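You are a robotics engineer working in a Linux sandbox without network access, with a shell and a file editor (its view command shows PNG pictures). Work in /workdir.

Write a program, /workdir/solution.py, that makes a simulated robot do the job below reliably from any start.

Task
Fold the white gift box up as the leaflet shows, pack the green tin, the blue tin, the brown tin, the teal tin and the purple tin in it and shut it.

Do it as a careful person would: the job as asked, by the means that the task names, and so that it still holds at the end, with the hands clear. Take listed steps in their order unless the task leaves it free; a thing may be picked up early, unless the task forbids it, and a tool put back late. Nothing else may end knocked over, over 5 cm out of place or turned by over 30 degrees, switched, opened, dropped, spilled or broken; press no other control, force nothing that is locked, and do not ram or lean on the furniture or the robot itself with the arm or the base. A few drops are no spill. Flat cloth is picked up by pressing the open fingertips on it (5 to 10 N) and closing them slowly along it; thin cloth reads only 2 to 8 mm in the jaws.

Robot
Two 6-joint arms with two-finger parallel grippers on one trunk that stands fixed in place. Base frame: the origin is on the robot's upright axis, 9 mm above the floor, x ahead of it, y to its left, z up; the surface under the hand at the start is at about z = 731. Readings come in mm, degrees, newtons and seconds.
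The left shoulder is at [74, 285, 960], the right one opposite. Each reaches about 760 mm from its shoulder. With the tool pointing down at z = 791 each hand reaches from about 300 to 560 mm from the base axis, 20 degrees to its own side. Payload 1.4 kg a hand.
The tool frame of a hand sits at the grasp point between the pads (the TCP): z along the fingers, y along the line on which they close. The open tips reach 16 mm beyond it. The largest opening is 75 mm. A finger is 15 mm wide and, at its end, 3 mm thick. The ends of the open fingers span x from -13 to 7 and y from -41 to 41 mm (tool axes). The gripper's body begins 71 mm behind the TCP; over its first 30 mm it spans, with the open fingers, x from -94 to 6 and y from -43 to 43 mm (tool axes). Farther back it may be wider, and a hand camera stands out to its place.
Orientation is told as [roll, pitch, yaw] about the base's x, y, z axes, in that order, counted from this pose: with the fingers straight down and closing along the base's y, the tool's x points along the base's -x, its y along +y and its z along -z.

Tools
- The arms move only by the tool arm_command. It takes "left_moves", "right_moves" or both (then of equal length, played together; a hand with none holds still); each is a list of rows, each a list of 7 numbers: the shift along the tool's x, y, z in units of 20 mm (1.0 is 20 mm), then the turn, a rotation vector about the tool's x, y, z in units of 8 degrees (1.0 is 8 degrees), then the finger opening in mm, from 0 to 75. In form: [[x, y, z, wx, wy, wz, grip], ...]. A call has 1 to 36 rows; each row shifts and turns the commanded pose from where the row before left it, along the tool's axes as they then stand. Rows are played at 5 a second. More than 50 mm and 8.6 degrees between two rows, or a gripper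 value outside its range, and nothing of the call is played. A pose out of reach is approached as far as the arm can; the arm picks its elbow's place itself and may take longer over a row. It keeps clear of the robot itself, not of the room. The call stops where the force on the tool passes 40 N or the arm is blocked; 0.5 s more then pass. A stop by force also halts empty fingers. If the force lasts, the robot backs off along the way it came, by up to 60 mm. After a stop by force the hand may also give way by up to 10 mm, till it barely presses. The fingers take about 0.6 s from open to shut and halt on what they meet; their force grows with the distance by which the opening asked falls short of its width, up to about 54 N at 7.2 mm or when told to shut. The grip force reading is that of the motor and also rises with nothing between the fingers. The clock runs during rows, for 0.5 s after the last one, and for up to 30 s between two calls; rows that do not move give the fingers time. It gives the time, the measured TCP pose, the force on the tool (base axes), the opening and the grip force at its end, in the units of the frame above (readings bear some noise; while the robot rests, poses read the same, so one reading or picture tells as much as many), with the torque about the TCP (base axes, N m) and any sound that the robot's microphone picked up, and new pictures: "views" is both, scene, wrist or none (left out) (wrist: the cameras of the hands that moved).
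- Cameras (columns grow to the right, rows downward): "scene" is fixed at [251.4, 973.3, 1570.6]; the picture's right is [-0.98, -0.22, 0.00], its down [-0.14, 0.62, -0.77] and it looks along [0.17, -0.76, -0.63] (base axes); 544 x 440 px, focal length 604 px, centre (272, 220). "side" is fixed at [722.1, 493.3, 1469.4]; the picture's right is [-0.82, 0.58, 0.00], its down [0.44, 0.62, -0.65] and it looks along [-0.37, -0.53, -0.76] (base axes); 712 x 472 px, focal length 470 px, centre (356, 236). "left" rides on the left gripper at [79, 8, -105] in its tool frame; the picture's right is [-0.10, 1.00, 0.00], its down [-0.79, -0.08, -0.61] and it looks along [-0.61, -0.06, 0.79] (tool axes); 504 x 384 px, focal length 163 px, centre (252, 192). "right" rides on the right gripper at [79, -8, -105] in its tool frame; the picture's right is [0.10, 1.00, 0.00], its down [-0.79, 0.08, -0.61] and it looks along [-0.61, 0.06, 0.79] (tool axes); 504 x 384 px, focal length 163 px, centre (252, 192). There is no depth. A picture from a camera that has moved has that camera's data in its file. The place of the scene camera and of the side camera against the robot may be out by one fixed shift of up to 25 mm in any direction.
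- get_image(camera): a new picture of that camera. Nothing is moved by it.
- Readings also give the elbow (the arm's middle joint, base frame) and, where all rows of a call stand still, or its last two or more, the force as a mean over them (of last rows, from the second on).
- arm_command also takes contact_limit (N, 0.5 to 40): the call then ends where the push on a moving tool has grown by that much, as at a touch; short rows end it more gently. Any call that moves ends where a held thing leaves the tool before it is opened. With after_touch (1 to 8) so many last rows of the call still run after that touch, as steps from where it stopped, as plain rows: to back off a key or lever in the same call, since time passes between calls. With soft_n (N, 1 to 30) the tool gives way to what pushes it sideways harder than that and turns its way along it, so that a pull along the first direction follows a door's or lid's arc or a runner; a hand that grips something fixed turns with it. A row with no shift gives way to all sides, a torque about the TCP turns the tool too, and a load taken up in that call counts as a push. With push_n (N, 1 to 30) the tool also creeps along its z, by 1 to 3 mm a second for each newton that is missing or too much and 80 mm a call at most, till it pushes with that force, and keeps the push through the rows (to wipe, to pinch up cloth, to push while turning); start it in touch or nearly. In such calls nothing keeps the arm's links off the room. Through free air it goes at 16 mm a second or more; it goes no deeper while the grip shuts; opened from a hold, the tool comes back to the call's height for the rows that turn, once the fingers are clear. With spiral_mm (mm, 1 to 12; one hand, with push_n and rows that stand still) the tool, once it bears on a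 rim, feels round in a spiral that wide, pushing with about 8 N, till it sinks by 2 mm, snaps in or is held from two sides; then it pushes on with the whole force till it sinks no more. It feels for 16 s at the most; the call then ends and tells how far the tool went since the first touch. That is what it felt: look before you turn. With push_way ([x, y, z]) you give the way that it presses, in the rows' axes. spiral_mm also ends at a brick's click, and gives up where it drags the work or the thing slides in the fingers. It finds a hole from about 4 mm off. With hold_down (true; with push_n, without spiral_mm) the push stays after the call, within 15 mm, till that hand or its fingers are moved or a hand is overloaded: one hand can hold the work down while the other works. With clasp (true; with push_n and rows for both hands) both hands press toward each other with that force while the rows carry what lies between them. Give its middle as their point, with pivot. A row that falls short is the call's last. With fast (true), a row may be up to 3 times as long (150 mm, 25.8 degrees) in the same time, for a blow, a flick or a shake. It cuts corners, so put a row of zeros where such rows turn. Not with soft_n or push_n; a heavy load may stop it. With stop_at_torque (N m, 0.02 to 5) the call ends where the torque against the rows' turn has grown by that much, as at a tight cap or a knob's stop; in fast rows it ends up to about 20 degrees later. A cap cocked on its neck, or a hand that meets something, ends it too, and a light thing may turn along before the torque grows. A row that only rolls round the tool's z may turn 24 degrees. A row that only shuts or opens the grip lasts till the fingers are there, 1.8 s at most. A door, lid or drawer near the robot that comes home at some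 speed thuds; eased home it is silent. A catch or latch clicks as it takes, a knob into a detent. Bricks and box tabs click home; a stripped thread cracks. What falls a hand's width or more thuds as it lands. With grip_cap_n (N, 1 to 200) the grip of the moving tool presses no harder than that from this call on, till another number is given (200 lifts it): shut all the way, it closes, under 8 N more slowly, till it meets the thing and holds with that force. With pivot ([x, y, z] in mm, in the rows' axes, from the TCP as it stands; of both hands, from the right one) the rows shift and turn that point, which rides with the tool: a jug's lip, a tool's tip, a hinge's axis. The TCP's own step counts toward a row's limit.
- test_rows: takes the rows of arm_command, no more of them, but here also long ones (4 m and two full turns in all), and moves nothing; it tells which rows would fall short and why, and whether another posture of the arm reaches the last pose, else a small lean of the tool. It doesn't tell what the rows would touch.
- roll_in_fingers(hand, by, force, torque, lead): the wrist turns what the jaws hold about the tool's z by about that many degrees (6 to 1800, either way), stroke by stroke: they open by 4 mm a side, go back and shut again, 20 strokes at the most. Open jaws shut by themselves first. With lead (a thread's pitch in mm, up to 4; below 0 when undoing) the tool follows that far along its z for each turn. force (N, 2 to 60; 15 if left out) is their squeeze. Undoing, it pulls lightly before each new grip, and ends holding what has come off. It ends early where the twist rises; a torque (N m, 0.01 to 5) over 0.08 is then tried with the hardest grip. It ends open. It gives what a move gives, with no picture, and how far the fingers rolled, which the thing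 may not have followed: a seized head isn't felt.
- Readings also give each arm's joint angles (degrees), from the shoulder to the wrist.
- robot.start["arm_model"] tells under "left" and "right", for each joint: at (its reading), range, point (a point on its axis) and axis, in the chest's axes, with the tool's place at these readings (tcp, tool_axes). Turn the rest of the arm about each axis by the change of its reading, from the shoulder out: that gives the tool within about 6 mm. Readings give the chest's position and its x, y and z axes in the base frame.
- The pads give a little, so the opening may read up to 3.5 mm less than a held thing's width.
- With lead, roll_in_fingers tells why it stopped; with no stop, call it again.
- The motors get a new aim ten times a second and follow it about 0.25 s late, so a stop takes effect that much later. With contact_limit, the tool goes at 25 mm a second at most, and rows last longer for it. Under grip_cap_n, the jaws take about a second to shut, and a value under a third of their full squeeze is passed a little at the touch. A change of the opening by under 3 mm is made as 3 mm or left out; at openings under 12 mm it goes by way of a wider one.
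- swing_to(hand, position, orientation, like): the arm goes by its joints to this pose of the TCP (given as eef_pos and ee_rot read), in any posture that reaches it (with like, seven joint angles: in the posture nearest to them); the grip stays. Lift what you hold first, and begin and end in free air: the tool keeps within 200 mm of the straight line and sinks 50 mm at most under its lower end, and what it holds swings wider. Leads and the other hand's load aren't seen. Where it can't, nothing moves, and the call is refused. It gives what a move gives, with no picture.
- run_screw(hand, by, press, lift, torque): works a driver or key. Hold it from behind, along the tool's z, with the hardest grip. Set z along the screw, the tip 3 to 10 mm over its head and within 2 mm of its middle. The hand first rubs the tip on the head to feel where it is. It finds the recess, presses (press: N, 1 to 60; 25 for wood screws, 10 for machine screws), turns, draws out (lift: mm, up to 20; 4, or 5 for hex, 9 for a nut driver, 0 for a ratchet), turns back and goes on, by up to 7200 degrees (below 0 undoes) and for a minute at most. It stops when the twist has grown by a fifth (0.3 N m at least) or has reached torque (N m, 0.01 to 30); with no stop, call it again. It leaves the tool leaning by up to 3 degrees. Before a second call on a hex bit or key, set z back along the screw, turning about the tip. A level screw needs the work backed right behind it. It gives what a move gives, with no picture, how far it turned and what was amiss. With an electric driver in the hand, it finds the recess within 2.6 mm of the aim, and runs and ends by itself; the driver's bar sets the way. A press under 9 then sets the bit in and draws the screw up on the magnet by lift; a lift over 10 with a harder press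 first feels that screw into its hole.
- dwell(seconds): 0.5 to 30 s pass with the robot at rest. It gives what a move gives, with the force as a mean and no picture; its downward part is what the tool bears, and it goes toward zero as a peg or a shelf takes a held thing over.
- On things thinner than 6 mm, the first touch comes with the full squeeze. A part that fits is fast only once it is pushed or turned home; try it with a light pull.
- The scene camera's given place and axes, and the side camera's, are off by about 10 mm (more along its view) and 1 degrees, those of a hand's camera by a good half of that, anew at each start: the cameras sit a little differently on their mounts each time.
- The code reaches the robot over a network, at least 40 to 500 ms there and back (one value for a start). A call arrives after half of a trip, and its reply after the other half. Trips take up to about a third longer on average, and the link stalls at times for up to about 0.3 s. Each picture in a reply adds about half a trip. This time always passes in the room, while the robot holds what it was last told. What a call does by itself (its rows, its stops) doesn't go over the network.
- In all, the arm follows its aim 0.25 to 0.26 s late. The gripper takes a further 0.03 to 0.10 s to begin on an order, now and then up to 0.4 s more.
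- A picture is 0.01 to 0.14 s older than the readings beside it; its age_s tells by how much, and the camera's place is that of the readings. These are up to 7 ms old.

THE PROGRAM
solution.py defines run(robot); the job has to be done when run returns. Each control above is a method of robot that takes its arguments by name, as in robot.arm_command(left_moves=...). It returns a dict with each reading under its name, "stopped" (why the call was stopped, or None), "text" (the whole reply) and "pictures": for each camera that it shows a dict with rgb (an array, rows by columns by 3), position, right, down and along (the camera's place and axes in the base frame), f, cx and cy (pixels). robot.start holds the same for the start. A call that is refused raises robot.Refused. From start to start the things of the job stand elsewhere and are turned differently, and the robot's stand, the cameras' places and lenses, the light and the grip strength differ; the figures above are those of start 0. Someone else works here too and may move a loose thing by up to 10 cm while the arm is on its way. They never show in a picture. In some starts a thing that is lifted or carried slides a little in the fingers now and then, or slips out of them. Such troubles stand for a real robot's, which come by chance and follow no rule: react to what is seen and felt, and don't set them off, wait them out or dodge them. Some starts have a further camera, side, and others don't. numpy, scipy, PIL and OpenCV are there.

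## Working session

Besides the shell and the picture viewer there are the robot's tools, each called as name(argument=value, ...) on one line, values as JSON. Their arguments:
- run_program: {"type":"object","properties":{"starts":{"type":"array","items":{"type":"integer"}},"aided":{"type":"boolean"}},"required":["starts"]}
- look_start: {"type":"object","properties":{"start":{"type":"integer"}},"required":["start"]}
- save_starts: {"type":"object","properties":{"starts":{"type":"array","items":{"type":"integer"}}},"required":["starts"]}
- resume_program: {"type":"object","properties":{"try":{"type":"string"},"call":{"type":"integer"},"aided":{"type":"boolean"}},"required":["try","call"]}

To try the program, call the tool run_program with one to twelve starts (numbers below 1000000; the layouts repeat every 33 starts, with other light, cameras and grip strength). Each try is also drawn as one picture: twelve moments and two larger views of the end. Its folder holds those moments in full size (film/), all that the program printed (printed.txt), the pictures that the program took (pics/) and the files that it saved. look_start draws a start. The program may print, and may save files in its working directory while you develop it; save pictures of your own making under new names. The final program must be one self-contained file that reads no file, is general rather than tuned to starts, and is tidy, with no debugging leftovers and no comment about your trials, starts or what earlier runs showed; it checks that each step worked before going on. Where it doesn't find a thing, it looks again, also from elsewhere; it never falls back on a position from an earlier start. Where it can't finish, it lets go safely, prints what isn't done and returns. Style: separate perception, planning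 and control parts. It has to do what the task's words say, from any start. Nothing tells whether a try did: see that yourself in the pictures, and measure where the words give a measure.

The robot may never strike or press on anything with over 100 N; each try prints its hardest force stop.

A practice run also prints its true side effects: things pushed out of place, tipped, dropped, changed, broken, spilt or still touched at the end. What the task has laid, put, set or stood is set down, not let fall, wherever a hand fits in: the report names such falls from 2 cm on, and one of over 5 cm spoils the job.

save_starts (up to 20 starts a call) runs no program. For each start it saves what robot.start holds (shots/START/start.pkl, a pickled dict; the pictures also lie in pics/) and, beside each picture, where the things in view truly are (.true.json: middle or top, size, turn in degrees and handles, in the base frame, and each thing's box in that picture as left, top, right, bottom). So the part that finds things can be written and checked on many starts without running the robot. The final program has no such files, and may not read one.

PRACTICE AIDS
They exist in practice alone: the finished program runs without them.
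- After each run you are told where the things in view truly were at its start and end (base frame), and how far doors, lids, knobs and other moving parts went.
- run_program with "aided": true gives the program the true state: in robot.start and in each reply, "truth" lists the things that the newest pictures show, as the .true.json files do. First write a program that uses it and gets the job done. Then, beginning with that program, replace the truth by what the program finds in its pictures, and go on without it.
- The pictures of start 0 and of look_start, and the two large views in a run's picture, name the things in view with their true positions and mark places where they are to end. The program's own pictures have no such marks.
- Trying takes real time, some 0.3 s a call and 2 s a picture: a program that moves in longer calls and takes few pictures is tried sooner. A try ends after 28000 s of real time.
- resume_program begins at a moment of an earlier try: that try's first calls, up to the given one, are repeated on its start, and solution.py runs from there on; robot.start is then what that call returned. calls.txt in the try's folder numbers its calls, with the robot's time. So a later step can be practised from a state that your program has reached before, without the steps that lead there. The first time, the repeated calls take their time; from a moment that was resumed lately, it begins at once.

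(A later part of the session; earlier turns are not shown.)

```bash
cd /workdir && python3 sm.py 103 | cut -c1-260; tail -c 600 runs/103_start108/printed.txt; tail -3 runs/103_start108/calls.txt | cut -c1-200; ls runs/103_start108
```

```text
== 103_start102  0#20 G[397 75 6] [blue, teal] (s+2 s-1) !157 ['stopped in row 32 (right hand): the force on the tool pass <stopped in row 32 (right hand): the force on the tool passed> (s+10) | 1#169 (s+53) (s+82) | 2 3 4#307 G[394 80 6] (s-47) (s-82) | 5 6 7
== 103_start105  0#20 G[426 67 -2] [brown, green, blue] (s+13 s--1) | 1 2 3 4 5 6 7 8 9#423 (front40 rim-1 inner-1) (front54 rim30/20 inner-0/14) | 10 11#560 !597 ['heard: click, click'] (s+89/77 s-86 fe+82/90 fe-81/90 front90 rim81 inner98) | 12 13 14 15#677 
== 103_start108  0 1#57 G[386 134 5] (s+52) (s+81) | 2 3 4 5 6 7 8 9#372 G[358 149 9] (front51 rim30/24 inner1/8) | 10 11#497 !536 ['heard: click, click'] (s+90 s-88/79 fe-81/90 front90 rim82 inner98) | 12 13 14 15#620 G[388 54 39] (wing+93) | 16 17#725 G[395 
== 103_start110  0#22 G[359 18 12] [blue, green] <the lid lies under the robot's chest> (s+0 s-1) G[366 17 13] <the lid lies under the robot's chest> () G[362 17 12] <the lid lies under the robot's chest> () G[372 37 15] (s+11) | 1#310 (s+52) (s+81) | 2#384 G[
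== 103_start115  0#22 (s+2 s-1) () (s+10) | 1#121 (s+52) (s+80) | 2 3 4 5#298 G[414 61 9] <the two hands can't get there together> (fe+-2) G[406 60 7] (fe+83) | 6 7 8 9 10 11#585 !624 ['heard: click, click'] (s+89 s-87 fe+80/90 fe-80/90 front89 rim81 inner98) 
== 103_start117  0 1 2 3 4 5#193 (fe+6) (fe+81) | 6 7 8 9#330 G[387 177 22] [green] (front53 rim31/23 inner1/12) | 10#458 G[393 101 8] (front24 rim72/64) | 11#517 !556 ['heard: click, click'] (s+90 s-87 fe+90 fe-80/90 front89 rim83 inner99) | 12 13#568 (lid3) 
== 103_start118  0 1 2 3 4 5#211 G[423 88 -3] (fe+87) | 6 7 8 9 10 11#464 !505 ['heard: click, click'] (s+89 s-86 fe+80/90 fe-80/90 front89 rim82 inner98) | 12 13 14 15#583 G[430 21 43] (back34 wing+95) | 16 17#682 G[416 23 3] (back33 flap76) | 18 19#942 !953 
== 103_start120  0 1#51 G[400 -1 10] (s+77) | 2 3 4 5 6 7 8 9#335 (front34 rim9/1 inner-1) (front52 rim31/26 inner1/9) | 10 11#468 !498 ['heard: click, click'] (s+90/79 s-89 fe+83/90 fe-86 front89 rim81 inner99) | 12 13#513 G[424 144 2] (fe-80/90 lid10) | 14 1
== 103_start124  0#20 (s+1 s--0) (s+5) (s-16) (s+13) | 1#174 G[398 37 20] [blue] (s+55) (s+82) | 2 3 4 5 6 7 8 9 10 11#542 !581 ['heard: click, click'] (s+89 s-87 fe+82/90 front89 rim82 inner98) | 12 13#593 G[406 100 8] (lid4) (fe-80/90 lid11/2) | 14 15#717 G[
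== 103_start126  0 1#57 (s+52) (s+81) | 2 3 4#179 (s-44) (s-79) | 5#251 (fe+3) (fe+83) | 6 7 8 9#386 G[349 148 8] (front47 rim39/25 inner-1/8) | 10#518 G[388 91 8] (front22 rim68 inner8) | 11#571 !610 ['heard: click, click'] (s+90 s-87 fe+91 fe-81/90 front90 r
== 103_start127  0#20 (s+2 s-0) (s+9) | 1#84 G[451 38 10] [blue, green] (s+53) (s+81) | 2 3 4 5#319 G[410 66 6] (fe+81) | 6 7 8 9#445 (front35 rim0 inner0) (front49 rim38/20 inner-1/16) | 10 11 12#635 !644 ['heard: click, click'] (s+89 rim81/90 inner98/90) | 1
== 103_start130  0#20 G[376 90 7] [green, teal, blue] (s+1 s-4) (s+13) | 1 2 3 4 5 6 7 8 9 10 11#488 !514 ['heard: click, click'] (s+89 s-90 fe+84/90 fe-85/90 front91 rim81 inner98) | 12 13#529 G[433 121 9] (lid10) | 14 15#618 G[402 36 41] (back45 lid10 wing+9
17 -163](106,-0,-50) #866 [203 -202 -6]
     teal  [200 -196 -6] e8
    r[205 -203](-15,30,0) #878 [46 -44 3]
     teal packed [39 -41 3] e7
    r[338 -69](-84,-0,62) #906 [215 -80 -6]
     purple  [221 -82 -6] e6
    r[248 -52](-44,0,50) #918 [159 -147 -6]
     purple  [165 -137 -6] e3
    r[164 -130](30,30,0) #930 [46 48 3]
     purple packed [41 48 3] e9
  check #959 box[397 73 744 4] err[-7 -0 0 1] front ear-=79/90 back=34/36 lid=15/13
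19 shutting the lid #959
    l[0 249](0,15,-50) #962 
     miss [6.3 3.5 6.4]
     miss [7.  5.1 5.8]
     miss [ 7.3  6.4 10.5]
    r[0 4](-0,30,-4) #967 
1001 1675.3 s get_image
1002 1675.4 s get_image
1003 1675.5 s get_image
0.ck
1.ck
10.ck
11.ck
12.ck
13.ck
14.ck
15.ck
16.ck
17.ck
18.ck
19.ck
2.ck
3.ck
4.ck
5.ck
6.ck
7.ck
8.ck
9.ck
calls.txt
film
film.png
pics
printed.txt
solution.py
```

```bash
cd /workdir && grep -h "^END" runs/103_*/printed.txt | cut -c1-80; grep -h "^END" runs/099_*/printed.txt | cut -c1-80; ls -la --time-style=full-iso runs/103_start108 | head -40; cat sm.py; free -m; du -sh runs | tail -1; df -h /workdir | tail -1
```

```text
END 2328s cpu 288s calls 1214 views 204 every row is in reach
END 2042s cpu 287s calls 1066 views 184 every row is in reach
END 2787s cpu 404s calls 1377 views 282 every row is in reach
END 2705s cpu 302s calls 1318 views 246 every row is in reach
END 1968s cpu 236s calls 1029 views 185 every row is in reach
END 2189s cpu 280s calls 1042 views 193 left hand would fall short: row 8, 9, 11
END 1924s cpu 239s calls 945 views 169 every row is in reach
END 2248s cpu 299s calls 1132 views 196 every row is in reach
END 2267s cpu 248s calls 1095 views 206 every row is in reach
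END 2339s cpu 293s calls 1141 views 199 every row is in reach
END 2259s cpu 292s calls 1028 views 184 every row is in reach
END 1770s cpu 219s calls 907 views 162 every row is in reach
END 2018s cpu 296s calls 1014 views 184 every row is in reach
END 1354s cpu 188s calls 605 views 118 every row is in reach
END 901s cpu 138s calls 386 views 73 every row is in reach
END 2449s cpu 305s calls 1289 views 262 every row is in reach
END 1770s cpu 226s calls 944 views 218 every row is in reach
END 2171s cpu 287s calls 1071 views 248 every row is in reach
END 755s cpu 288s calls 48 views 40 every row is in reach
END 1806s cpu 221s calls 942 views 167 every row is in reach
END 1942s cpu 268s calls 1046 views 197 every row is in reach
END 1587s cpu 187s calls 816 views 146 every row is in reach
END 1661s cpu 212s calls 823 views 154 every row is in reach
total 145340
drwxr-xr-x   4 agent agent    4096 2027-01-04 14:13:28.282252126 +0000 .
drwxr-xr-x 168 agent agent    4096 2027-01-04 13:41:29.758160409 +0000 ..
-rw-r--r--   1 agent agent 7356291 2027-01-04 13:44:28.928900506 +0000 0.ck
-rw-r--r--   1 agent agent 7356295 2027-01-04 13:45:39.650172355 +0000 1.ck
-rw-r--r--   1 agent agent 7356469 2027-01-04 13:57:54.186585522 +0000 10.ck
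-rw-r--r--   1 agent agent 7356430 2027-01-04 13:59:00.503991562 +0000 11.ck
-rw-r--r--   1 agent agent 7356473 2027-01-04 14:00:38.722215336 +0000 12.ck
-rw-r--r--   1 agent agent 7356473 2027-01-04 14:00:38.730215337 +0000 13.ck
-rw-r--r--   1 agent agent 7356472 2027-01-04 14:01:45.847055692 +0000 14.ck
-rw-r--r--   1 agent agent 7356560 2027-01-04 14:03:08.794222511 +0000 15.ck
-rw-r--r--   1 agent agent 7356421 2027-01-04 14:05:11.150024887 +0000 16.ck
-rw-r--r--   1 agent agent 7356418 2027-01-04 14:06:46.732766206 +0000 17.ck
-rw-r--r--   1 agent agent 7356470 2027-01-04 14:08:38.082245730 +0000 18.ck
-rw-r--r--   1 agent agent 7356472 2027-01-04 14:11:41.830247037 +0000 19.ck
-rw-r--r--   1 agent agent 7356377 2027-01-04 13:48:56.332637388 +0000 2.ck
-rw-r--r--   1 agent agent 7356376 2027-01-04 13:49:59.278184767 +0000 3.ck
-rw-r--r--   1 agent agent 7356470 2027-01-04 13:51:00.222187680 +0000 4.ck
-rw-r--r--   1 agent agent 7356426 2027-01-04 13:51:58.414190462 +0000 5.ck
-rw-r--r--   1 agent agent 7356430 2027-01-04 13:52:46.202192747 +0000 6.ck
-rw-r--r--   1 agent agent 7356428 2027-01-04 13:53:36.590938665 +0000 7.ck
-rw-r--r--   1 agent agent 7356429 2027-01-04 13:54:24.930585437 +0000 8.ck
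-rw-r--r--   1 agent agent 7356430 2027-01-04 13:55:14.710199847 +0000 9.ck
-rw-r--r--   1 agent agent   23086 1970-01-01 00:00:00.000000000 +0000 calls.txt
drwxr-xr-x   2 agent agent    4096 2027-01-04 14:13:20.210251740 +0000 film
-rw-r--r--   1 agent agent 1426253 1970-01-01 00:00:00.000000000 +0000 film.png
drwxr-xr-x   2 agent agent   16384 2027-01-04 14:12:51.581490962 +0000 pics
-rw-r--r--   1 agent agent    4622 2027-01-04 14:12:44.426250030 +0000 printed.txt
-rw-r--r--   1 agent agent  140488 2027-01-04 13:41:04.724869399 +0000 solution.py
"""compact summary: sm.py RUNPREFIX [from step]"""
import sys,glob,re
lo=int(sys.argv[2]) if len(sys.argv)>2 else 0
hi=int(sys.argv[3]) if len(sys.argv)>3 else 99
for d in sorted(glob.glob('/workdir/runs/'+sys.argv[1]+'*')):
    out=[];at=-1;seen={}
    for l in open(d+'/printed.txt'):
        l=l.rstrip()
        m=re.match(r'(\d+) .*#(\d+)$',l)
        if m: at=int(m[1]);out.append([at,f'{at}#{m[2]}',[]]);continue
        if not out: out.append([lo,'',[]])
        if l.startswith('  check'):
            it=re.findall(r'([a-z ]+[+-]?)=(-?\d+)/(-?\d+|nan)',l.split(']')[-1]);t=[]
            for k,a,b in it:
                k=k.strip()
                if seen.get(k) is None or abs(seen[k][0]-float(a))>4 or abs(seen[k][1]-float(b))>4:
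                    t.append(k.replace('front ear','fe').replace('back ear','be').replace('side','s')+a+('/'+b if not abs(float(a)-float(b))<=4 else ''));seen[k]=(float(a),float(b))
            out[-1][2].append('('+' '.join(t)+')')
        elif l.startswith('  goal'): out[-1][2].append('G'+l[7:].replace(' []','').replace("'",''))
        elif l.startswith('   !!'):
            if 'held thing' not in l: out[-1][2].append('!'+l[6:70])
        elif l.startswith('END'): out[-1][2]+=[l[:22],'']
        elif l[:1] not in ' ': out[-1][2].append('<'+l.split(': ',1)[-1][:60]+'>')
    print('==',d.split('/')[-1],end=' ')
    for at,h,ev in out:
        if lo<=at<=hi:
            s=' '.join(ev);s=re.sub(r'((?:<[^>]*> )?\(\) )\1+',r'\1x ',s)
            print(h+' '+s if len(ev)>1 else f'{at}' if h else '',end=' | ' if len(ev)>1 else ' ')
    print()
               total        used        free      shared  buff/cache   available
Mem:            3984         330        3694          13         166        3653
Swap:              0           0           0
13G	runs
/dev/vda        252G   16G   66G  19% /
```

```bash
cd /workdir && python3 sm.py 103 | cut -c1-1500
```

```text
== 103_start102  0#20 G[397 75 6] [blue, teal] (s+2 s-1) !157 ['stopped in row 32 (right hand): the force on the tool pass <stopped in row 32 (right hand): the force on the tool passed> (s+10) | 1#169 (s+53) (s+82) | 2 3 4#307 G[394 80 6] (s-47) (s-82) | 5 6 7 8 9 10 11#614 <something is in the way> (front38) !707 ['heard: click, click'] (s+88 s-87 fe+82/90 fe-81/90 front89 rim82 inner98) | 12 13#719 G[412 167 8] (lid10) | 14 15#810 G[399 47 40] (wing+92/154) | 16 17#909 G[396 28 1] (flap76) | 18 19#1130 (be+82/90 back47/57 lid33) (be-82/90 back89 lid91 flap79/87) END 2328s cpu 288s cal  | 
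== 103_start105  0#20 G[426 67 -2] [brown, green, blue] (s+13 s--1) | 1 2 3 4 5 6 7 8 9#423 (front40 rim-1 inner-1) (front54 rim30/20 inner-0/14) | 10 11#560 !597 ['heard: click, click'] (s+89/77 s-86 fe+82/90 fe-81/90 front90 rim81 inner98) | 12 13 14 15#677 G[403 38 39] (lid7/12 wing+97) | 16#731 G[406 -22 43] (back39 wing-90) | 17#791 G[404 23 3] (back24 lid13 flap77) | 18#853 <the blue tin isn't where it should be> <the purple tin isn't where it should be> () | 19#1022 (be+81/90 back88 lid92 flap77/85) END 2042s cpu 287s cal  | 
== 103_start108  0 1#57 G[386 134 5] (s+52) (s+81) | 2 3 4 5 6 7 8 9#372 G[358 149 9] (front51 rim30/24 inner1/8) | 10 11#497 !536 ['heard: click, click'] (s+90 s-88/79 fe-81/90 front90 rim82 inner98) | 12 13 14 15#620 G[388 54 39] (wing+93) | 16 17#725 G[395 71 3] (flap81) | 18 19 
== 103_start110  0#22 G[359 18 12] [blue, green] <the lid lies under the robot's chest> (s+0 s-1) G[366 17 13] <the lid lies under the robot's chest> () G[362 17 12] <the lid lies under the robot's chest> () G[372 37 15] (s+11) | 1#310 (s+52) (s+81) | 2#384 G[369 24 13] <the lid lies under the robot's chest> () G[381 3 12] (s-13) | 3 4#519 (s-59) (s-84) | 5 6 7 8 9 10 11#792 !829 ['heard: click, click'] (s+90 s-89/79 fe+87 fe-90 front88 rim82 inner98) | 12 13#841 G[370 -22 6] (fe-98/90 lid9) | 14#899 G[353 -6 2] (back43 lid15) | 15#949 G[394 8 39] (back42 lid10 wing+94) | 16 17#1054 G[403 28 1] (back27 lid15 flap81) | 18 19#1308 G[376 2 13] (be-80/89 back88 lid93) END 2787s cpu 404s cal  | 
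== 103_start115  0#22 (s+2 s-1) () (s+10) | 1#121 (s+52) (s+80) | 2 3 4 5#298 G[414 61 9] <the two hands can't get there together> (fe+-2) G[406 60 7] (fe+83) | 6 7 8 9 10 11#585 !624 ['heard: click, click'] (s+89 s-87 fe+80/90 fe-80/90 front89 rim81 inner98) | 12 13#636 (lid-0) () x G[404 103 5] (lid11) | 14 15#912 G[422 42 41] (wing+91/154) | 16 17#1019 G[399 31 1] (back32 lid13 flap77) | 18#1075 <the purple tin isn't where it should be> () | 19#1276 (be+80/89 be-81/89 back90 lid90 flap77/85) END 2705s cpu 302s cal  | 
== 103_start117  0 1 2 3 4 5#193 (fe+6) (fe+81) | 6 7 8 9#330 G[387 177 22] [green] (front53 rim31/23 inner1/12) | 10#458 G[393 101 8] (front24 rim72/64) | 11#517 !556 ['heard: click, click'] (s+90 s-87 fe+90 fe-80/90 front89 rim83 inner99) | 12 13#568 (lid3) (lid11) | 14 15#671 G[393 102 29] (wing+96) | 16 17#770 G[403 103 1] (flap81) | 18 19#981 (back89 lid91) END 1968s cpu 236s cal  | 
== 103_start118  0 1 2 3 4 5#211 G[423 88 -3] (fe+87) | 6 7 8 9 10 11#464 !505 ['heard: click, click'] (s+89 s-86 fe+80/90 fe-80/90 front89 rim82 inner98) | 12 13 14 15#583 G[430 21 43] (back34 wing+95) | 16 17#682 G[416 23 3] (back33 flap76) | 18 19#942 !953 ['stopped in row 5 (left hand): the force on the tool passed <stopped in row 5 (left hand): the force on the tool passed i> (back10/46 lid6/41) !966 ['the left wrist leant on something, up to 5 N'] !968 ['the left wrist leant on something, up to 6 N', 'heard: thu (be+79/87 back18/47 lid6/53 flap76/91) <left hand would fall short: row 3 (row 3: the arm can't take> <left hand would fall short: row 8, 9, 10, 11, 12, 13, 14, 15> <left hand would fall short: row 8, 9, 11, 12, 13, 14, 15, 16> () G[394 -17 -8] <left hand would fall short: row 1, 5, 6, 7, 8, 9, 10, 11, 12> <left hand would fall short: row 8, 9, 11, 12, 13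, 14, 15, 16> <left hand would fall short: row 8, 9, 11, 12, 13, 14, 15, 16> () G[434 103 8] <left hand would fall short: row 2, 5, 6, 7, 8, 9, 10, 11, 12> <left hand would fall short: row 8, 9, 11, 12, 13, 14, 15, 16> <left hand would fall short: row 8, 9, 11, 12, 13, 14, 15, 16> () G[434 103 8] <left hand would fall short: row 2, 5, 6, 7, 8, 9, 10, 11, 12> <left hand would fall short: row 8, 9, 11, 12, 13, 14, 15, 16> <left hand would fall short: row 8, 9, 11, 12, 13, 14, 15, 16> () G[434 103 8] <left hand would fall short: row 2, 5, 6, 7, 8, 9, 10, 11, 12> <left hand would fall short: row 8, 9, 11, 12, 13, 14
== 103_start120  0 1#51 G[400 -1 10] (s+77) | 2 3 4 5 6 7 8 9#335 (front34 rim9/1 inner-1) (front52 rim31/26 inner1/9) | 10 11#468 !498 ['heard: click, click'] (s+90/79 s-89 fe+83/90 fe-86 front89 rim81 inner99) | 12 13#513 G[424 144 2] (fe-80/90 lid10) | 14 15#596 G[413 43 42] (lid9/15 wing+91) | 16 17#701 G[404 28 2] (back35 lid15 flap81) | 18 19#899 (be-80/89 back90 lid90) END 1924s cpu 239s cal  | 
== 103_start124  0#20 (s+1 s--0) (s+5) (s-16) (s+13) | 1#174 G[398 37 20] [blue] (s+55) (s+82) | 2 3 4 5 6 7 8 9 10 11#542 !581 ['heard: click, click'] (s+89 s-87 fe+82/90 front89 rim82 inner98) | 12 13#593 G[406 100 8] (lid4) (fe-80/90 lid11/2) | 14 15#717 G[401 22 40] (back48/42 lid6/13 wing+93) | 16#777 (back37 lid18 wing-75) (wing-90/155) | 17#849 G[398 22 1] (flap74/79) | 18#911 <stopped in row 6 (right hand): the held thing left the tool;> () | 19#1092 (be+80/89 back89 lid90 flap75/86) END 2248s cpu 299s cal  | 
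== 103_start126  0 1#57 (s+52) (s+81) | 2 3 4#179 (s-44) (s-79) | 5#251 (fe+3) (fe+83) | 6 7 8 9#386 G[349 148 8] (front47 rim39/25 inner-1/8) | 10#518 G[388 91 8] (front22 rim68 inner8) | 11#571 !610 ['heard: click, click'] (s+90 s-87 fe+91 fe-81/90 front90 rim82 inner98) | 12 13 14 15#688 G[435 111 43] (wing+93) | 16 17#789 G[402 88 -1] (flap83) | 18#851 <the purple tin isn't where it should be> <there is nothing between the fingers> (back40) | 19#1049 (be+82/89 back88 lid91) END 2267s cpu 248s cal  | 
== 103_start127  0#20 (s+2 s-0) (s+9) | 1#84 G[451 38 10] [blue, green] (s+53) (s+81) | 2 3 4 5#319 G[410 66 6] (fe+81) | 6 7 8 9#445 (front35 rim0 inner0) (front49 rim38/20 inner-1/16) | 10 11 12#635 !644 ['heard: click, click'] (s+89 rim81/90 inner98/90) | 13 14 15#725 G[424 30 39] (lid3/12 wing+97) | 16#783 (rim76/90 back33 lid10 wing-86) (wing-94) | 17#857 G[404 30 2] (back20 lid17/12 flap75) | 18 19#1051 (back46 lid34) (be+81/89 be-80/89 back89 lid91 flap77/85) END 2339s cpu 293s cal  | 
== 103_start130  0#20 G[376 90 7] [green, teal, blue] (s+1 s-4) (s+13) | 1 2 3 4 5 6 7 8 9 10 11#488 !514 ['heard: click, click'] (s+89 s-90 fe+84/90 fe-85/90 front91 rim81 inner98) | 12 13#529 G[433 121 9] (lid10) | 14 15#618 G[402 36 41] (back45 lid10 wing+91) | 16#672 (back36 lid15 wing-82) (lid10 wing-84/94) (rim72/80 wing-101/94) | 17#783 G[400 41 3] (inner106/99 flap80) | 18 19#982 (be+81/89 be-81/89 back89 lid91) END 2259s cpu 292s cal  | 
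```

View /workdir/runs/103_start118/film.png

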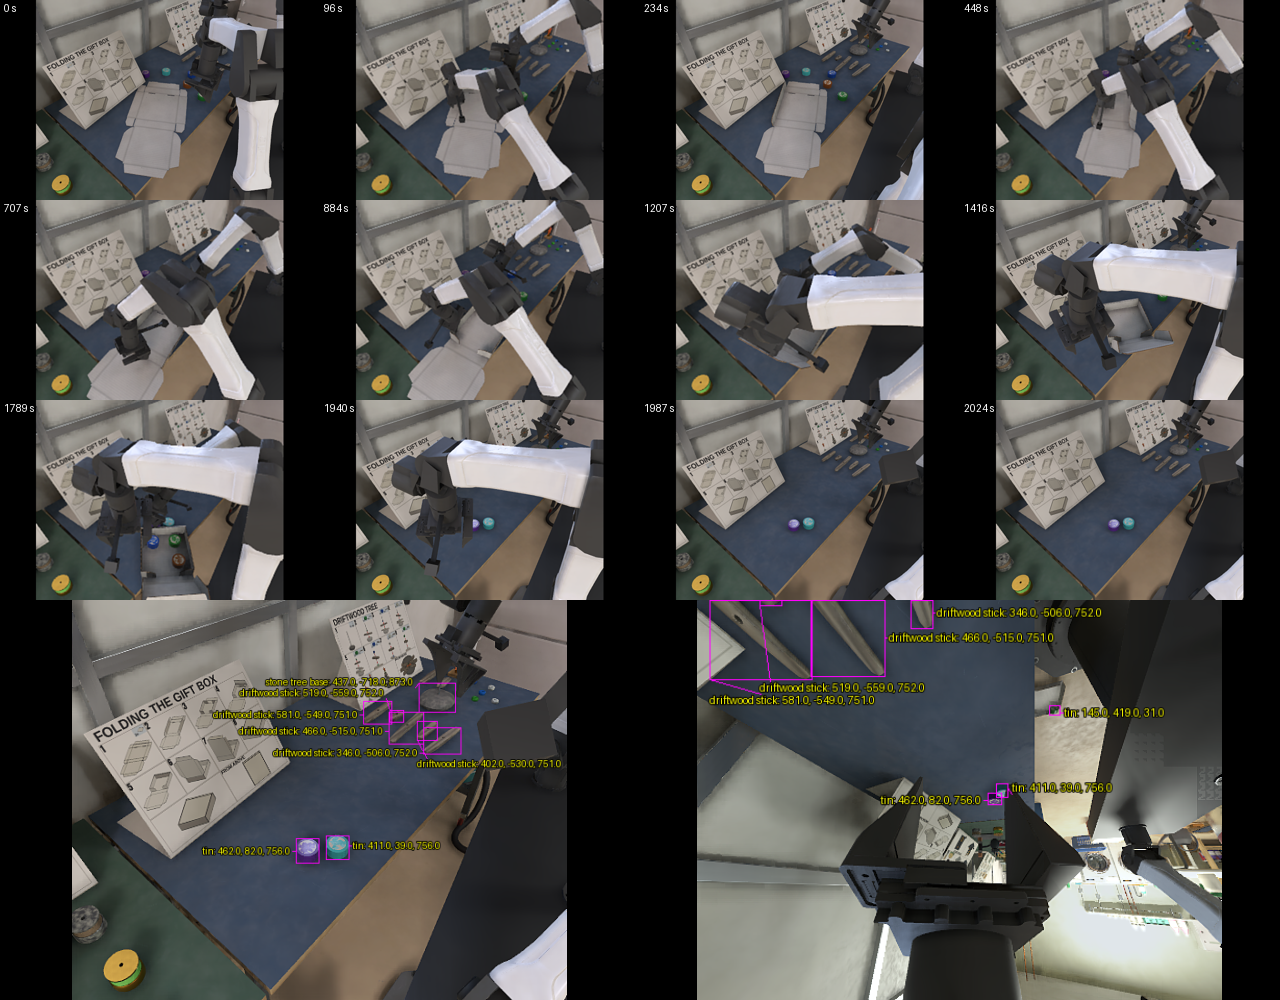

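```bash
cd /workdir && python3 tr2.py 103_start118 795 850 | cut -c1-170; python3 vw.py 103_start118 800 870
```

```text
795 arm 6 r[-74 30 79][-32 72 78]F[4 4 -2] [414 30 744 5 0]
798 arm 25 r[69 -417 81][4 -380 81]F[3 -1 -0] 
801 arm 3 r[55 -426 37][-10 -389 37]F[1 -1 2] 
803 arm 1 r[55 -423 32][-10 -386 33]F[6 -1 -1] 
805 arm 1 r[55 -422 32][-9 -384 32]F[3 -0 0] 
807 arm 1 r[56 -420 32][-8 -382 33]F[-3 1 0] 
809 arm 8 r[45 -414 7][3 -390 7]F[-2 -0 0] 
811 arm 16 r[62 -62 34][20 -38 34]F[7 4 -0] 
813 arm 1 r[61 -61 32][19 -37 32]F[7 4 -2] 
815 arm 1 r[64 -61 37][22 -36 37]F[3 1 -2] 
817 arm 1 r[65 -60 39][23 -35 39]F[2 1 -1] 
819 arm 5 r[65 -59 12][24 -35 12]F[-2 -0 3] 
821 arm 6 r[70 -63 78][17 -32 78]F[-1 -1 -1] 
824 arm 17 r[188 -387 72][169 -315 71]F[8 0 0] 
827 arm 3 r[173 -395 26][153 -322 25]F[3 -1 -1] 
829 arm 1 r[175 -394 27][155 -321 27]F[-0 -0 -0] 
831 arm 1 r[178 -394 31][158 -321 32]F[-0 1 -0] 
833 arm 1 r[180 -392 33][161 -320 33]F[1 0 -1] 
835 arm 8 r[176 -382 11][164 -335 11]F[-0 -0 1] 
837 arm 27 r[58 22 47][46 69 47]F[-1 -2 3] [357 157 744 36 0] back=33
839 arm 1 r[58 22 46][45 70 46]F[2 -0 5] 
841 arm 1 r[57 23 46][45 71 46]F[-1 -3 7] 
843 arm 1 r[57 24 45][45 71 45]F[1 -1 9] 
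845 arm 5 r[68 38 42][55 85 43]F[-2 -4 13] [364 167 744 39 0]
847 arm 6 r[47 15 71][32 73 70]F[2 1 -1] [354 169 744 35 0]
850 arm 27 r[-82 -415 242][-139 -367 242]F[4 -1 3] 
```

View /workdir/v/m.png

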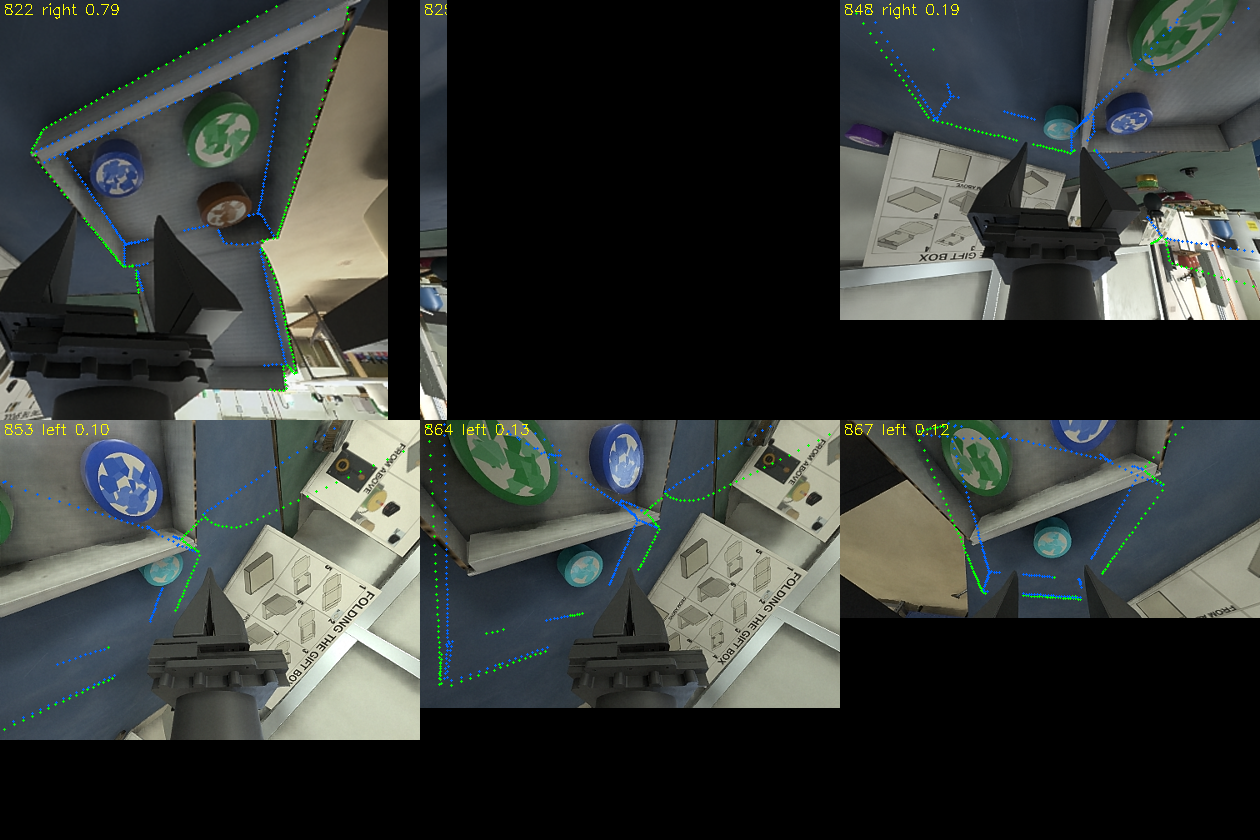

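```bash
cd /workdir && sed -n 150,467p src/d_see.py
```

```text
    def covers(self, points):
        """Whether points (box axes) lie under the flat blank."""
        cells = self._cells(points)
        return self.labels[cells[..., 1], cells[..., 0]] < 255

    def hits(self, frames, eye, points):
        """For each panel and ray from the eye through a point: how far behind the point they meet."""
        rays = unit(points - eye)
        origins = np.einsum("pji,pj->pi", frames[:, :3, :3], eye - frames[:, :3, 3])
        local = rays @ frames[:, :3, :3]
        depth = (CARD / 2 - origins[:, 2:]) / np.where(np.abs(local[..., 2]) < 1e-6, 1e-6, local[..., 2])
        cells = self._cells(origins[:, None] + depth[..., None] * local)
        met = (self.labels[cells[..., 1], cells[..., 0]] == np.arange(len(frames))[:, None]) & (depth > 0)
        return np.where(met, depth - np.linalg.norm(points - eye, axis=1), np.inf)

    def visible(self, frames, eye, chosen=slice(None)):
        """Index, place and outward direction of the points in sight; the card's half thickness
        as a vector where its cut face shows; and whether more card lies behind them."""
        index = np.arange(len(self.points))[chosen]
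        panel, crease = self.panel[index], self.crease[index]
        own, parent = frames[panel], frames[self.parent[panel]]
        points = np.einsum("nij,nj->ni", own[:, :3, :3], self.points[index]) + own[:, :3, 3]
        outward = np.einsum("nij,nj->ni", own[:, :3, :3], self.outward[index])
        face, parent_face = own[:, :3, 2], parent[:, :3, 2]
        to_eye = unit(eye - points)
        facing, parent_facing = (face * to_eye).sum(1), (parent_face * to_eye).sum(1)
        aside = unit(np.cross(np.cross(face, outward), to_eye))
        aside *= np.sign((aside * outward).sum(1))[:, None]
        cut_shows = ((outward * to_eye).sum(1) > 0) & ~crease
        ridge = crease & (facing * parent_facing < 0)
        near = np.sign(facing)[:, None] * face * CARD / 2
        bend = (face * parent_face).sum(1)
        corner = (near + np.sign(parent_facing)[:, None] * parent_face * CARD / 2) / np.maximum(1 + bend, 0.7)[:, None]
        points = points + np.where(ridge[:, None], aside * CARD * 0.43,
                                   np.where(crease[:, None], corner, near * ~cut_shows[:, None]))
        depth = self.hits(frames, eye, points + aside * np.where(cut_shows, 2.5, 1.2)[:, None])
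        columns = np.arange(len(index))
        depth[panel, columns] = np.inf
        depth[self.parent[panel[crease]], columns[crease]] = np.inf
        depth = depth.min(0)
        keep = (depth > np.where(crease, -1, 4)) & ~(crease & (bend > 0.9))
        on_card = np.isfinite(depth) | (crease & ~ridge)
        return index[keep], points[keep], aside[keep], (near * cut_shows[:, None])[keep], on_card[keep]


class Estimator:
    """A Kalman filter over the box's place and creases and the errors of the arms and cameras,
    fed by the edges of the box in the pictures."""

    PLAY = vec(0.2, 0.15, 0.25, 0.6, 0.5, 0.4)
    ROCK = vec(0.3, 0.15, 0.15)
    FINGER_OUTLINE = np.array([(7.1, 23.4, -57), (7, 21.6, -49.2), (6.6, 6.4, -12), (6.3, 1.8, 14.6),
                               (6.3, 0, 14.6), (-7.6, 0, 14.6), (-17.6, 0, 4), (-39.4, 0, -30)])

    def __init__(self, arms):
        self.arms, self.edges = arms, BoxEdges()
        self.blocks, means, spreads = {}, [], []
        parts = [("place", np.zeros(4), np.ones(4)), ("rock", np.zeros(3), self.ROCK),
                 ("angles", np.zeros(len(CREASES)), np.full(len(CREASES), 0.05))]
        for name in HANDS:
            parts += [((name, "offset"), np.zeros(6), vec(1.3, 0.8, 0.9, 2.3, 2.3, 1.5)),
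                      ((name, "sag"), vec(0, 0.03, 0.15, 0.3, 0.3, 0), vec(0.01, 0.06, 0.15, 0.3, 0.4, 0.01)),
                      ((name, "play"), np.zeros(6), self.PLAY),
                      ((name, "slack"), np.zeros(3), np.full(3, 2.0)),
                      ((name, "mount"), np.zeros(6), vec(3, 3, 6, 0.45, 0.45, 0.45))]
        parts += [((name, "mount"), np.zeros(6), vec(13, 13, 18, 0.8, 0.8, 0.8)) for name in ("scene", "side")]
        for key, mean, spread in parts:
            self.blocks[key] = np.arange(len(means), len(means) + len(mean))
            means += list(mean)
            spreads += list(spread)
        self.state, self.covariance = np.array(means), np.diag(np.square(spreads))
        self.clutter = np.zeros((0, 4))

    def part(self, key, state=None):
        return (self.state if state is None else state)[self.blocks[key]]

    def reset(self, indices, values, spreads):
        self.covariance[indices, :] = self.covariance[:, indices] = 0
        self.covariance[indices, indices] = np.square(spreads)
        self.state[indices] = values

    def box(self, state=None):
        """The box's axes as it lies flat on the bench."""
        x, y, z, yaw = self.part("place", state)
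        return pose(turn(EZ, yaw), (x, y, z))

    def angles(self):
        return dict(zip(CREASES, self.part("angles")))

    def angle_spread(self, name):
        index = self.blocks["angles"][CREASES.index(name)]
        return np.sqrt(self.covariance[index, index])

    def expect_angle(self, name, degrees, spread):
        self.reset(self.blocks["angles"][CREASES.index(name)], degrees, spread)

    def expect_shift(self, millimetres, degrees, box=None):
        indices = self.blocks["place"][[0, 1, 3]]
        self.covariance[indices, indices] += np.square([millimetres, millimetres, degrees])
        if box is not None:
            self.state[indices] = box[0, 3], box[1, 3], azimuth(box[:3, 0])

    def arm_moved(self, name, joint_travel):
        indices = self.blocks[name, "play"]
        kept = 0.9 * np.exp(-joint_travel / 40)
        self.state[indices] *= kept
        self.covariance[indices, :] *= kept
        self.covariance[:, indices] *= kept
        self.covariance[indices, indices] += (1 - kept ** 2) * self.PLAY ** 2

    def joint_error(self, name, joints, state=None):
        return (self.part((name, "offset"), state) + self.part((name, "play"), state)
                + self.part((name, "sag"), state) * self.arms[name].weight_torques(joints))

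    def tool(self, name, joints, state=None):
        """Where a tool truly is at these joint readings."""
        tool = self.arms[name].chain(joints + self.joint_error(name, joints, state))[0]
        return tool @ pose(None, self.part((name, "slack"), state))

    def readings_for(self, name, tool):
        """The joint readings at which a tool truly stands at this pose."""
        joints = self.arms[name].solve(tool @ pose(None, -self.part((name, "slack"))))[0]
        return joints - self.joint_error(name, joints)

    def mount(self, name, state=None):
        return self.arms[name].camera @ twist(self.part((name, "mount"), state))

    def camera(self, view, state=None):
        if view.name in HANDS:
            return self.tool(view.name, view.joints[view.name], state) @ self.mount(view.name, state)
        return view.stated @ twist(self.part((view.name, "mount"), state))

    def _camera_in_box(self, view, state=None):
        return inverse(self.box(state) @ twist(np.r_[0, 0, self.part("rock", state), 0])) @ self.camera(view, state)

    def hidden(self, view, by_tins=True):
        """Mask of the pixels that the robot or a tin covers."""
        mask = np.zeros(view.grey.shape, np.uint8)
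        to_camera = inverse(self.camera(view))
        spheres = [self.clutter] * by_tins
        for name in HANDS:
            if name == view.name:
                mask |= self._own_hand(view)
            else:
                centres, radii = self.arms[name].hull(self.tool(name, view.joints[name]), view.gaps[name])
                spheres.append(np.c_[centres, radii + 5])
        spheres = np.vstack(spheres)
        centres = apply(to_camera, spheres[:, :3])
        rows, columns = mask.shape
        rays = unit(view.rays(np.stack(np.meshgrid(np.arange(2, columns, 4), np.arange(2, rows, 4)), -1)))
        faces = (CHEST + vec([-8], [8]) - inverse(to_camera)[:3, 3])[:, None, None] / (rays @ to_camera[:3, :3] + 1e-9)
        covered = behind_spheres(rays, centres, spheres[:, 3]) | (faces.min(0).max(-1, initial=0) < faces.max(0).min(-1))
        return mask | cv2.resize(covered.astype(np.uint8), (columns, rows), interpolation=cv2.INTER_NEAREST)

    def _own_hand(self, view):
        mask = np.zeros(view.grey.shape, np.uint8)
        opening = (0, view.gaps[view.name] / 2, 0)
        tip = np.array([(7, 0, 16), (-8, 0, 16), (7, 2, 16), (7, 7, -12), (7, 0, -12), (-30, 0, -12)]) + opening
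        root = np.array([(7, 7, -12), (-30, 0, -12), (7, 23, -49), (7, 25, -62), (7, 0, -62),
                         (-85, 0, -52), (-85, 24, -66)]) + opening
        body = np.array([(x, y, z) for x in (7, -94) for y in (-45, 45) for z in (-58, -85)]
                        + [(-15, y, -150) for y in (-30, 30)])
        for piece in (tip, root, tip * (1, -1, 1), root * (1, -1, 1), body):
            pixels = view.project(apply(inverse(self.mount(view.name)), piece))
            cv2.fillConvexPoly(mask, cv2.convexHull(pixels.astype(np.int32)), 1)
        return cv2.dilate(mask, np.ones((9, 9), np.uint8))

    def see_fingers(self, view):
        """Find how a hand's camera sits on its mount from the outline of its fingers."""
        points, along = [], []
        for edge, count in enumerate((5, 12, 12, 2, 0, 6, 8)):
            a, b = self.FINGER_OUTLINE[edge:edge + 2] + (0, view.gaps[view.name] / 2, 0)
            points += [a + (k + 0.5) / count * (b - a) for k in range(count)]
            along += [unit(b - a)] * count
        points = np.vstack([points, np.multiply(points, (1, -1, 1))])
        along = np.vstack([along, np.multiply(along, (-1, 1, -1))])
        indices = self.blocks[view.name, "mount"]
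        prior = self.covariance[np.ix_(indices, indices)] + np.diag(np.square([0.2, 0.2, 0.4, 0.03, 0.03, 0.1]))
        change = np.zeros(6)
        for spread in (6, 4, 3, 2, 1.2, 0.8, 0.6):
            to_camera = inverse(self.mount(view.name) @ twist(change))
            local = apply(to_camera, points)
            pixels = view.project(local)
            normals = unit(view.project(apply(to_camera, points + 0.1 * along)) - pixels)[:, ::-1] * (1, -1)
            misses, contrast = nearest_steps(view.grey, pixels, normals, np.full(len(pixels), spread),
                                             np.zeros(len(pixels), bool))
            rate = view.normal_rates(local, normals)
            step, information = robust_step(-np.c_[rate, np.radians(np.cross(local, rate))], misses,
                                            (contrast > 0.08) / spread ** 2, spread, np.linalg.inv(prior), change)
            change += step
        quality = np.mean((np.abs(misses) < 1) & (contrast > 0.08))
        if quality > 0.6:
            self._absorb(np.eye(len(self.state))[indices], prior, change, information)
        return quality

    def feel(self, name, joints, spot, height):
        """Take in that the fingertip at a spot of a hand bears on something of that height; gives how far off that was."""
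        corners = [(x, spot[1] + y, FINGER_END) for x in (-7.5, 7.5) for y in (-2, 2)]

        def above(state):
            return apply(inverse(self.box(state)) @ self.tool(name, joints, state), corners)[:, 2].min() - height

        miss, noise = above(self.state), 0.7 ** 2
        rates = np.array([[above(self.state + 0.01 * row) - miss for row in np.eye(len(self.state))]]) / 0.01
        prior = rates @ self.covariance @ rates.T
        if abs(miss) < 13:
            self._absorb(rates, prior, -miss * prior[0] / (prior[0] + noise), 1 / prior + 1 / noise)
        return miss

    def _absorb(self, rates, prior, change, information):
        gain = self.covariance @ rates.T @ np.linalg.inv(prior)
        self.state += gain @ change
        self.covariance -= gain @ (prior - np.linalg.inv(information)) @ gain.T
        self.covariance = (self.covariance + self.covariance.T) / 2

    def _view_rates(self, view, camera):
        """How the camera's pose against the box, and the creases, follow from the state."""
        rates = np.zeros((6 + len(CREASES), len(self.state)))
        rates[6:, self.blocks["angles"]] = np.eye(len(CREASES))
        for key, indices in self.blocks.items():
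            if key in ("place", "rock") or key[0] == view.name:
                for index in indices:
                    state = self.state.copy()
                    state[index] += 0.01
                    moved = self._camera_in_box(view, state)
                    rates[:6, index] = np.r_[apply(inverse(camera), moved[:3, 3]), rotation_between(camera, moved)] / 0.01
        return rates

    def _outline(self, view, hidden, camera, angles, chosen=slice(None)):
        """The box's edge points in a picture, as the model has them."""
        frames = np.array(list(panel_frames(dict(zip(CREASES, angles))).values()))
        index, points, aside, thickness, on_card = self.edges.visible(frames, camera[:3, 3], chosen)
        to_camera = inverse(camera)
        keep = view.shows(apply(to_camera, points))
        cells = np.round(view.project(apply(to_camera, points[keep]))).astype(int)
        keep[keep] = hidden[cells[:, 1], cells[:, 0]] == 0
        local = apply(to_camera, points[keep])
        normals = unit((aside[keep] @ camera[:3, :3])[:, :2])
        rate = view.normal_rates(local, normals)
        return SimpleNamespace(frames=frames, panel=self.edges.panel[index[keep]], points=points[keep], local=local,
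                               pixels=view.project(local), normals=normals, rate=rate, on_card=on_card[keep],
                               band=np.abs((rate * (thickness[keep] @ camera[:3, :3])).sum(1)))

    def _outline_rates(self, outline, camera):
        columns = [-outline.rate, -np.radians(np.cross(outline.local, outline.rate))]
        rate = outline.rate @ camera[:3, :3].T
        for index, name in enumerate(CREASES, 1):
            frame, panel = outline.frames[index], PANELS[name]
            motion = np.cross(frame[:3, :3] @ panel.axis, outline.points - apply(frame, panel.hinge))
            columns.append(np.radians((motion * rate).sum(1)) * self.edges.carries[outline.panel, index])
        return np.column_stack(columns)

    def rate_angles(self, view, trials):
        """How well a picture's edges and colours bear out each trial, a dict of angles for some of the creases."""
        hidden, trials = self.hidden(view), [{**self.angles(), **trial} for trial in trials]
        shapes, shown = [view.silhouette(angles) for angles in trials], hidden == 0
        sure, possible = np.all(shapes, 0), ndimage.maximum_filter(np.any(shapes, 0), 5)
        card = view.likeness(ndimage.minimum_filter(sure, 5) & shown, ndimage.maximum_filter(possible, 45) & ~possible & shown)
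        card *= shown & ~ndimage.maximum_filter(sure, 3)
        outlines = (self._outline(view, hidden, view.in_box, angles.values()) for angles in trials)
        return np.array([view.edge_evidence(outline.pixels, outline.normals) + 0.06 * card[shape].sum()
                         for outline, shape in zip(outlines, shapes)])

    def search(self, view, millimetres, degrees, without=()):
        """The slide of the box over the bench that best fits its silhouette to a picture, and how well."""
        camera, hidden = self._camera_in_box(view), self.hidden(view)
        frames = np.array(list(panel_frames(self.angles()).values()))
        _, points, aside, _, on_card = self.edges.visible(frames, camera[:3, 3], ~self.edges.hanging_on(without))
        points, aside = points[~on_card][::2], aside[~on_card][::2]
        if len(points) < 10:
            return 0.0, np.eye(4)
        paleness = masked(view.paleness, hidden)
        best = (0.0, np.eye(4))
        for step, reach, swing in ((12, millimetres, degrees), (4, 16, 4)):
            pairs = np.array([points - step * aside, points + step * aside])
            shifts = square_grid(step, reach)
            around, best = best[1], (-1.0, best[1])
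            for yaw in np.arange(-swing, swing + 0.1, step / 4):
                to_camera = inverse(camera) @ around
                local = apply(to_camera @ pose(turn(EZ, yaw)), pairs) + (shifts @ to_camera[:3, :3].T)[:, None, None]
                values = sample(paleness, view.project(local.astype(np.float32)))
                scores = np.nansum(np.clip((values[:, 0] - values[:, 1]) / 0.5, 0, 1) - 0.35, 1) / len(points)
                if scores.max() > best[0]:
                    best = (scores.max(), around @ pose(turn(EZ, yaw), shifts[scores.argmax()]))
        return best

    def see_box(self, view, slide=None, without=()):
        """Fit the box, but for what hangs on some creases, to a picture and take the result in, beginning
        where a search has found it if there was one. Gives the share of edges that fit."""
        hidden, start = self.hidden(view), self._camera_in_box(view)
        view.in_box, rates = start, self._view_rates(view, start)
        noise = np.r_[0.4, 0.4, 0.6, 0.1, 0.1, 0.1, np.minimum(1.0, [self.angle_spread(n) for n in CREASES])]
        prior = rates @ self.covariance @ rates.T + np.diag(noise ** 2)
        first = start if slide is None else inverse(slide) @ start
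        change = np.r_[apply(inverse(start), first[:3, 3]), rotation_between(start, first), np.zeros(len(CREASES))]
        for narrowing in (1.0, 0.7, 0.45, 0.28, 0.15, 0.07, 0.03, 0.0):
            camera = start @ twist(change[:6])
            outline = self._outline(view, hidden, camera, self.part("angles") + change[6:], ~self.edges.hanging_on(without))
            if len(outline.pixels) < 25:
                return 0.0
            slopes = self._outline_rates(outline, camera)
            spread = narrowing * np.minimum(np.sqrt(((slopes @ prior) * slopes).sum(1)), 14 if slide is None else 5)
            spread += 0.6 + 0.4 * outline.band
            misses, contrast = nearest_steps(view.grey, outline.pixels, outline.normals, spread, outline.on_card)
            misses -= 0.6 * np.clip(misses, -outline.band, outline.band)
            trust = np.clip(contrast / np.where(outline.on_card, 0.06, 0.12) - 0.3, 0, 1) / (1 + outline.on_card)
            step, information = robust_step(slopes, misses, 0.5 * trust / spread ** 2, spread,
                                            np.linalg.inv(prior), change)
            change += step
        fits = (np.abs(misses) < 1.2 + 0.4 * outline.band) & (trust > 0.1)
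        quality = np.average(fits, weights=np.where(outline.on_card, 0.2, 1))
        self.last = (view, hidden, outline, fits)  # DEV
        if quality > 0.45:
            self._absorb(rates, prior, change, information)
            view.in_box = start @ twist(change[:6])
        return quality
```

```bash
cd /workdir && for r in 124 126 105 115; do sed -n '/^18 pack/,/^19 /p' runs/103_start$r/printed.txt | cut -c1-150; done
```

```text
18 pack #911
  tins br[608 -215]e14 pu[700 -283]e14 te[755 -106]e17 gr[352 -190]e15 bl[281 -244]e11
    r[-50 -216](45,-0,0) #914 [-46 -44 3]
     green packed [-46 -42 3] e11
    r[-119 -264](90,15,0) #940 [-46 48 3]
     blue packed [-47 49 3] e8
    r[208 -248](-30,30,0) #966 [46 -44 3]
     brown packed [44 -43 3] e13
   !! 1004 ['stopped in row 6 (right hand): the held thing left the tool; the commanded pose is now the measured one']
    r[298 -317](25,42,0) #992 [0 2 3]
packing the purple tin: stopped in row 6 (right hand): the held thing left the tool; the commanded pose is now the measured one
    r[382 -116](119,-0,-62) #1015 [281 -184 0]
     teal  [287 -167 0] e9
    r[291 -167](30,42,0) #1027 [0 2 3]
     teal packed [1 7 3] e14
    r[319 -300](79,-0,-40) #1053 [189 -277 0]
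     purple  [199 -278 0] e11
    r[202 -277](45,30,0) #1063 [46 48 3]
     purple packed [48 50 3] e14
  check #1092 box[393 27 727 1] err[9 -1 -5 0] front ear+=77/90 front ear-=80/90 back=34/37 lid=19/16
19 shutting the lid #1092
18 pack #851
  tins gr[382 -109]e5 br[601 44]e4 te[677 -20]e7 bl[482 -58]e4 pu[731 120]e11
    r[-29 -194](105,15,0) #854 [-46 -44 3]
     green packed [-46 -44 3] e10
    r[76 -136](105,30,0) #880 [-46 48 3]
     blue packed [-49 46 3] e10
    l[190 -44](-30,30,0) #904 [46 -44 3]
     brown packed [43 -41 3] e2
    r[290 -81](130,-0,-50) #934 [202 -166 -3]
     teal  [201 -156 -3] e8
    r[206 -155](30,30,0) #948 [46 48 3]
     teal packed [45 49 3] e4
    l[355 51](101,12,-62) #974 [235 20 -3]
     purple  [241 28 -3] e13
    l[244 17](-30,42,0) #990 [0 2 3]
packing the purple tin: the purple tin isn't where it should be
    r[-8 15](90,30,0) tins=-1 #1022 [0 2 3]
packing the purple tin: there is nothing between the fingers
     purple packed [-2 7 0] e3
  check #1049 box[406 90 733 -1] err[-4 4 -2 0] front ear+=99/90 front ear-=80/90 back=40/40 lid=14/14
19 shutting the lid #1049
18 pack #853
  tins pu[731 60]e21 te[636 7]e21 br[343 -195]e9 gr[626 -71]e15 bl[692 -117]e22
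    r[-74 -214](45,-0,0) #856 [-46 -44 3]
     brown packed [-45 -42 3] e8
    r[215 -108](55,42,0) #882 [0 2 3]
     green packed [-2 3 3] e7
    l[225 -35](-45,42,0) #908 [46 -44 3]
     teal packed [39 -40 3] e10
    r[274 -147](-0,42,0) #941 [-46 48 3]
packing the blue tin: the blue tin isn't where it should be
    l[361 21](87,-0,-62) #975 [242 25 -2]
     purple  [240 24 -2] e12
    l[240 17](-125,42,0) box=-1 #989 [46 48 3]
packing the purple tin: the purple tin isn't where it should be
  check #1022 box[404 23 741 1] err[7 -2 -5 -1] front ear+=78/90 front ear-=78/90 back=26/26 lid=12/11
19 shutting the lid #1022
18 pack #1075
  tins br[602 -244]e13 te[769 -290]e16 gr[353 -279]e11 bl[364 -179]e9 pu[769 -159]e17
    r[-42 -197](45,-0,0) #1078 [-46 -44 3]
     blue packed [-47 -44 3] e14
    r[-51 -300](30,15,0) #1102 [-46 48 3]
     green packed [-44 52 3] e13
    r[205 -270](-30,30,0) #1124 [46 -44 3]
     brown packed [42 -41 3] e11
packing the purple tin: the purple tin isn't where it should be
    r[409 -324](-101,-0,56) #1176 [278 -308 -2]
     teal  [285 -301 -2] e19
    r[286 -291](15,42,0) #1190 [0 2 3]
     teal packed [-4 3 3] e13
    r[402 -187](-91,-0,62) #1219 [277 -181 0]
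     purple  [295 -186 0] e20
    r[332 -179](-81,-0,50) #1233 [206 -200 0]
     purple  [216 -196 0] e18
    r[214 -192](30,30,0) #1247 [46 48 3]
     purple packed [46 53 3] e19
  check #1276 box[398 30 738 1] err[-3 14 -3 2] front ear+=77/90 front ear-=77/90 inner=102/94 back=32/32 lid=13/13
19 shutting the lid #1276
```

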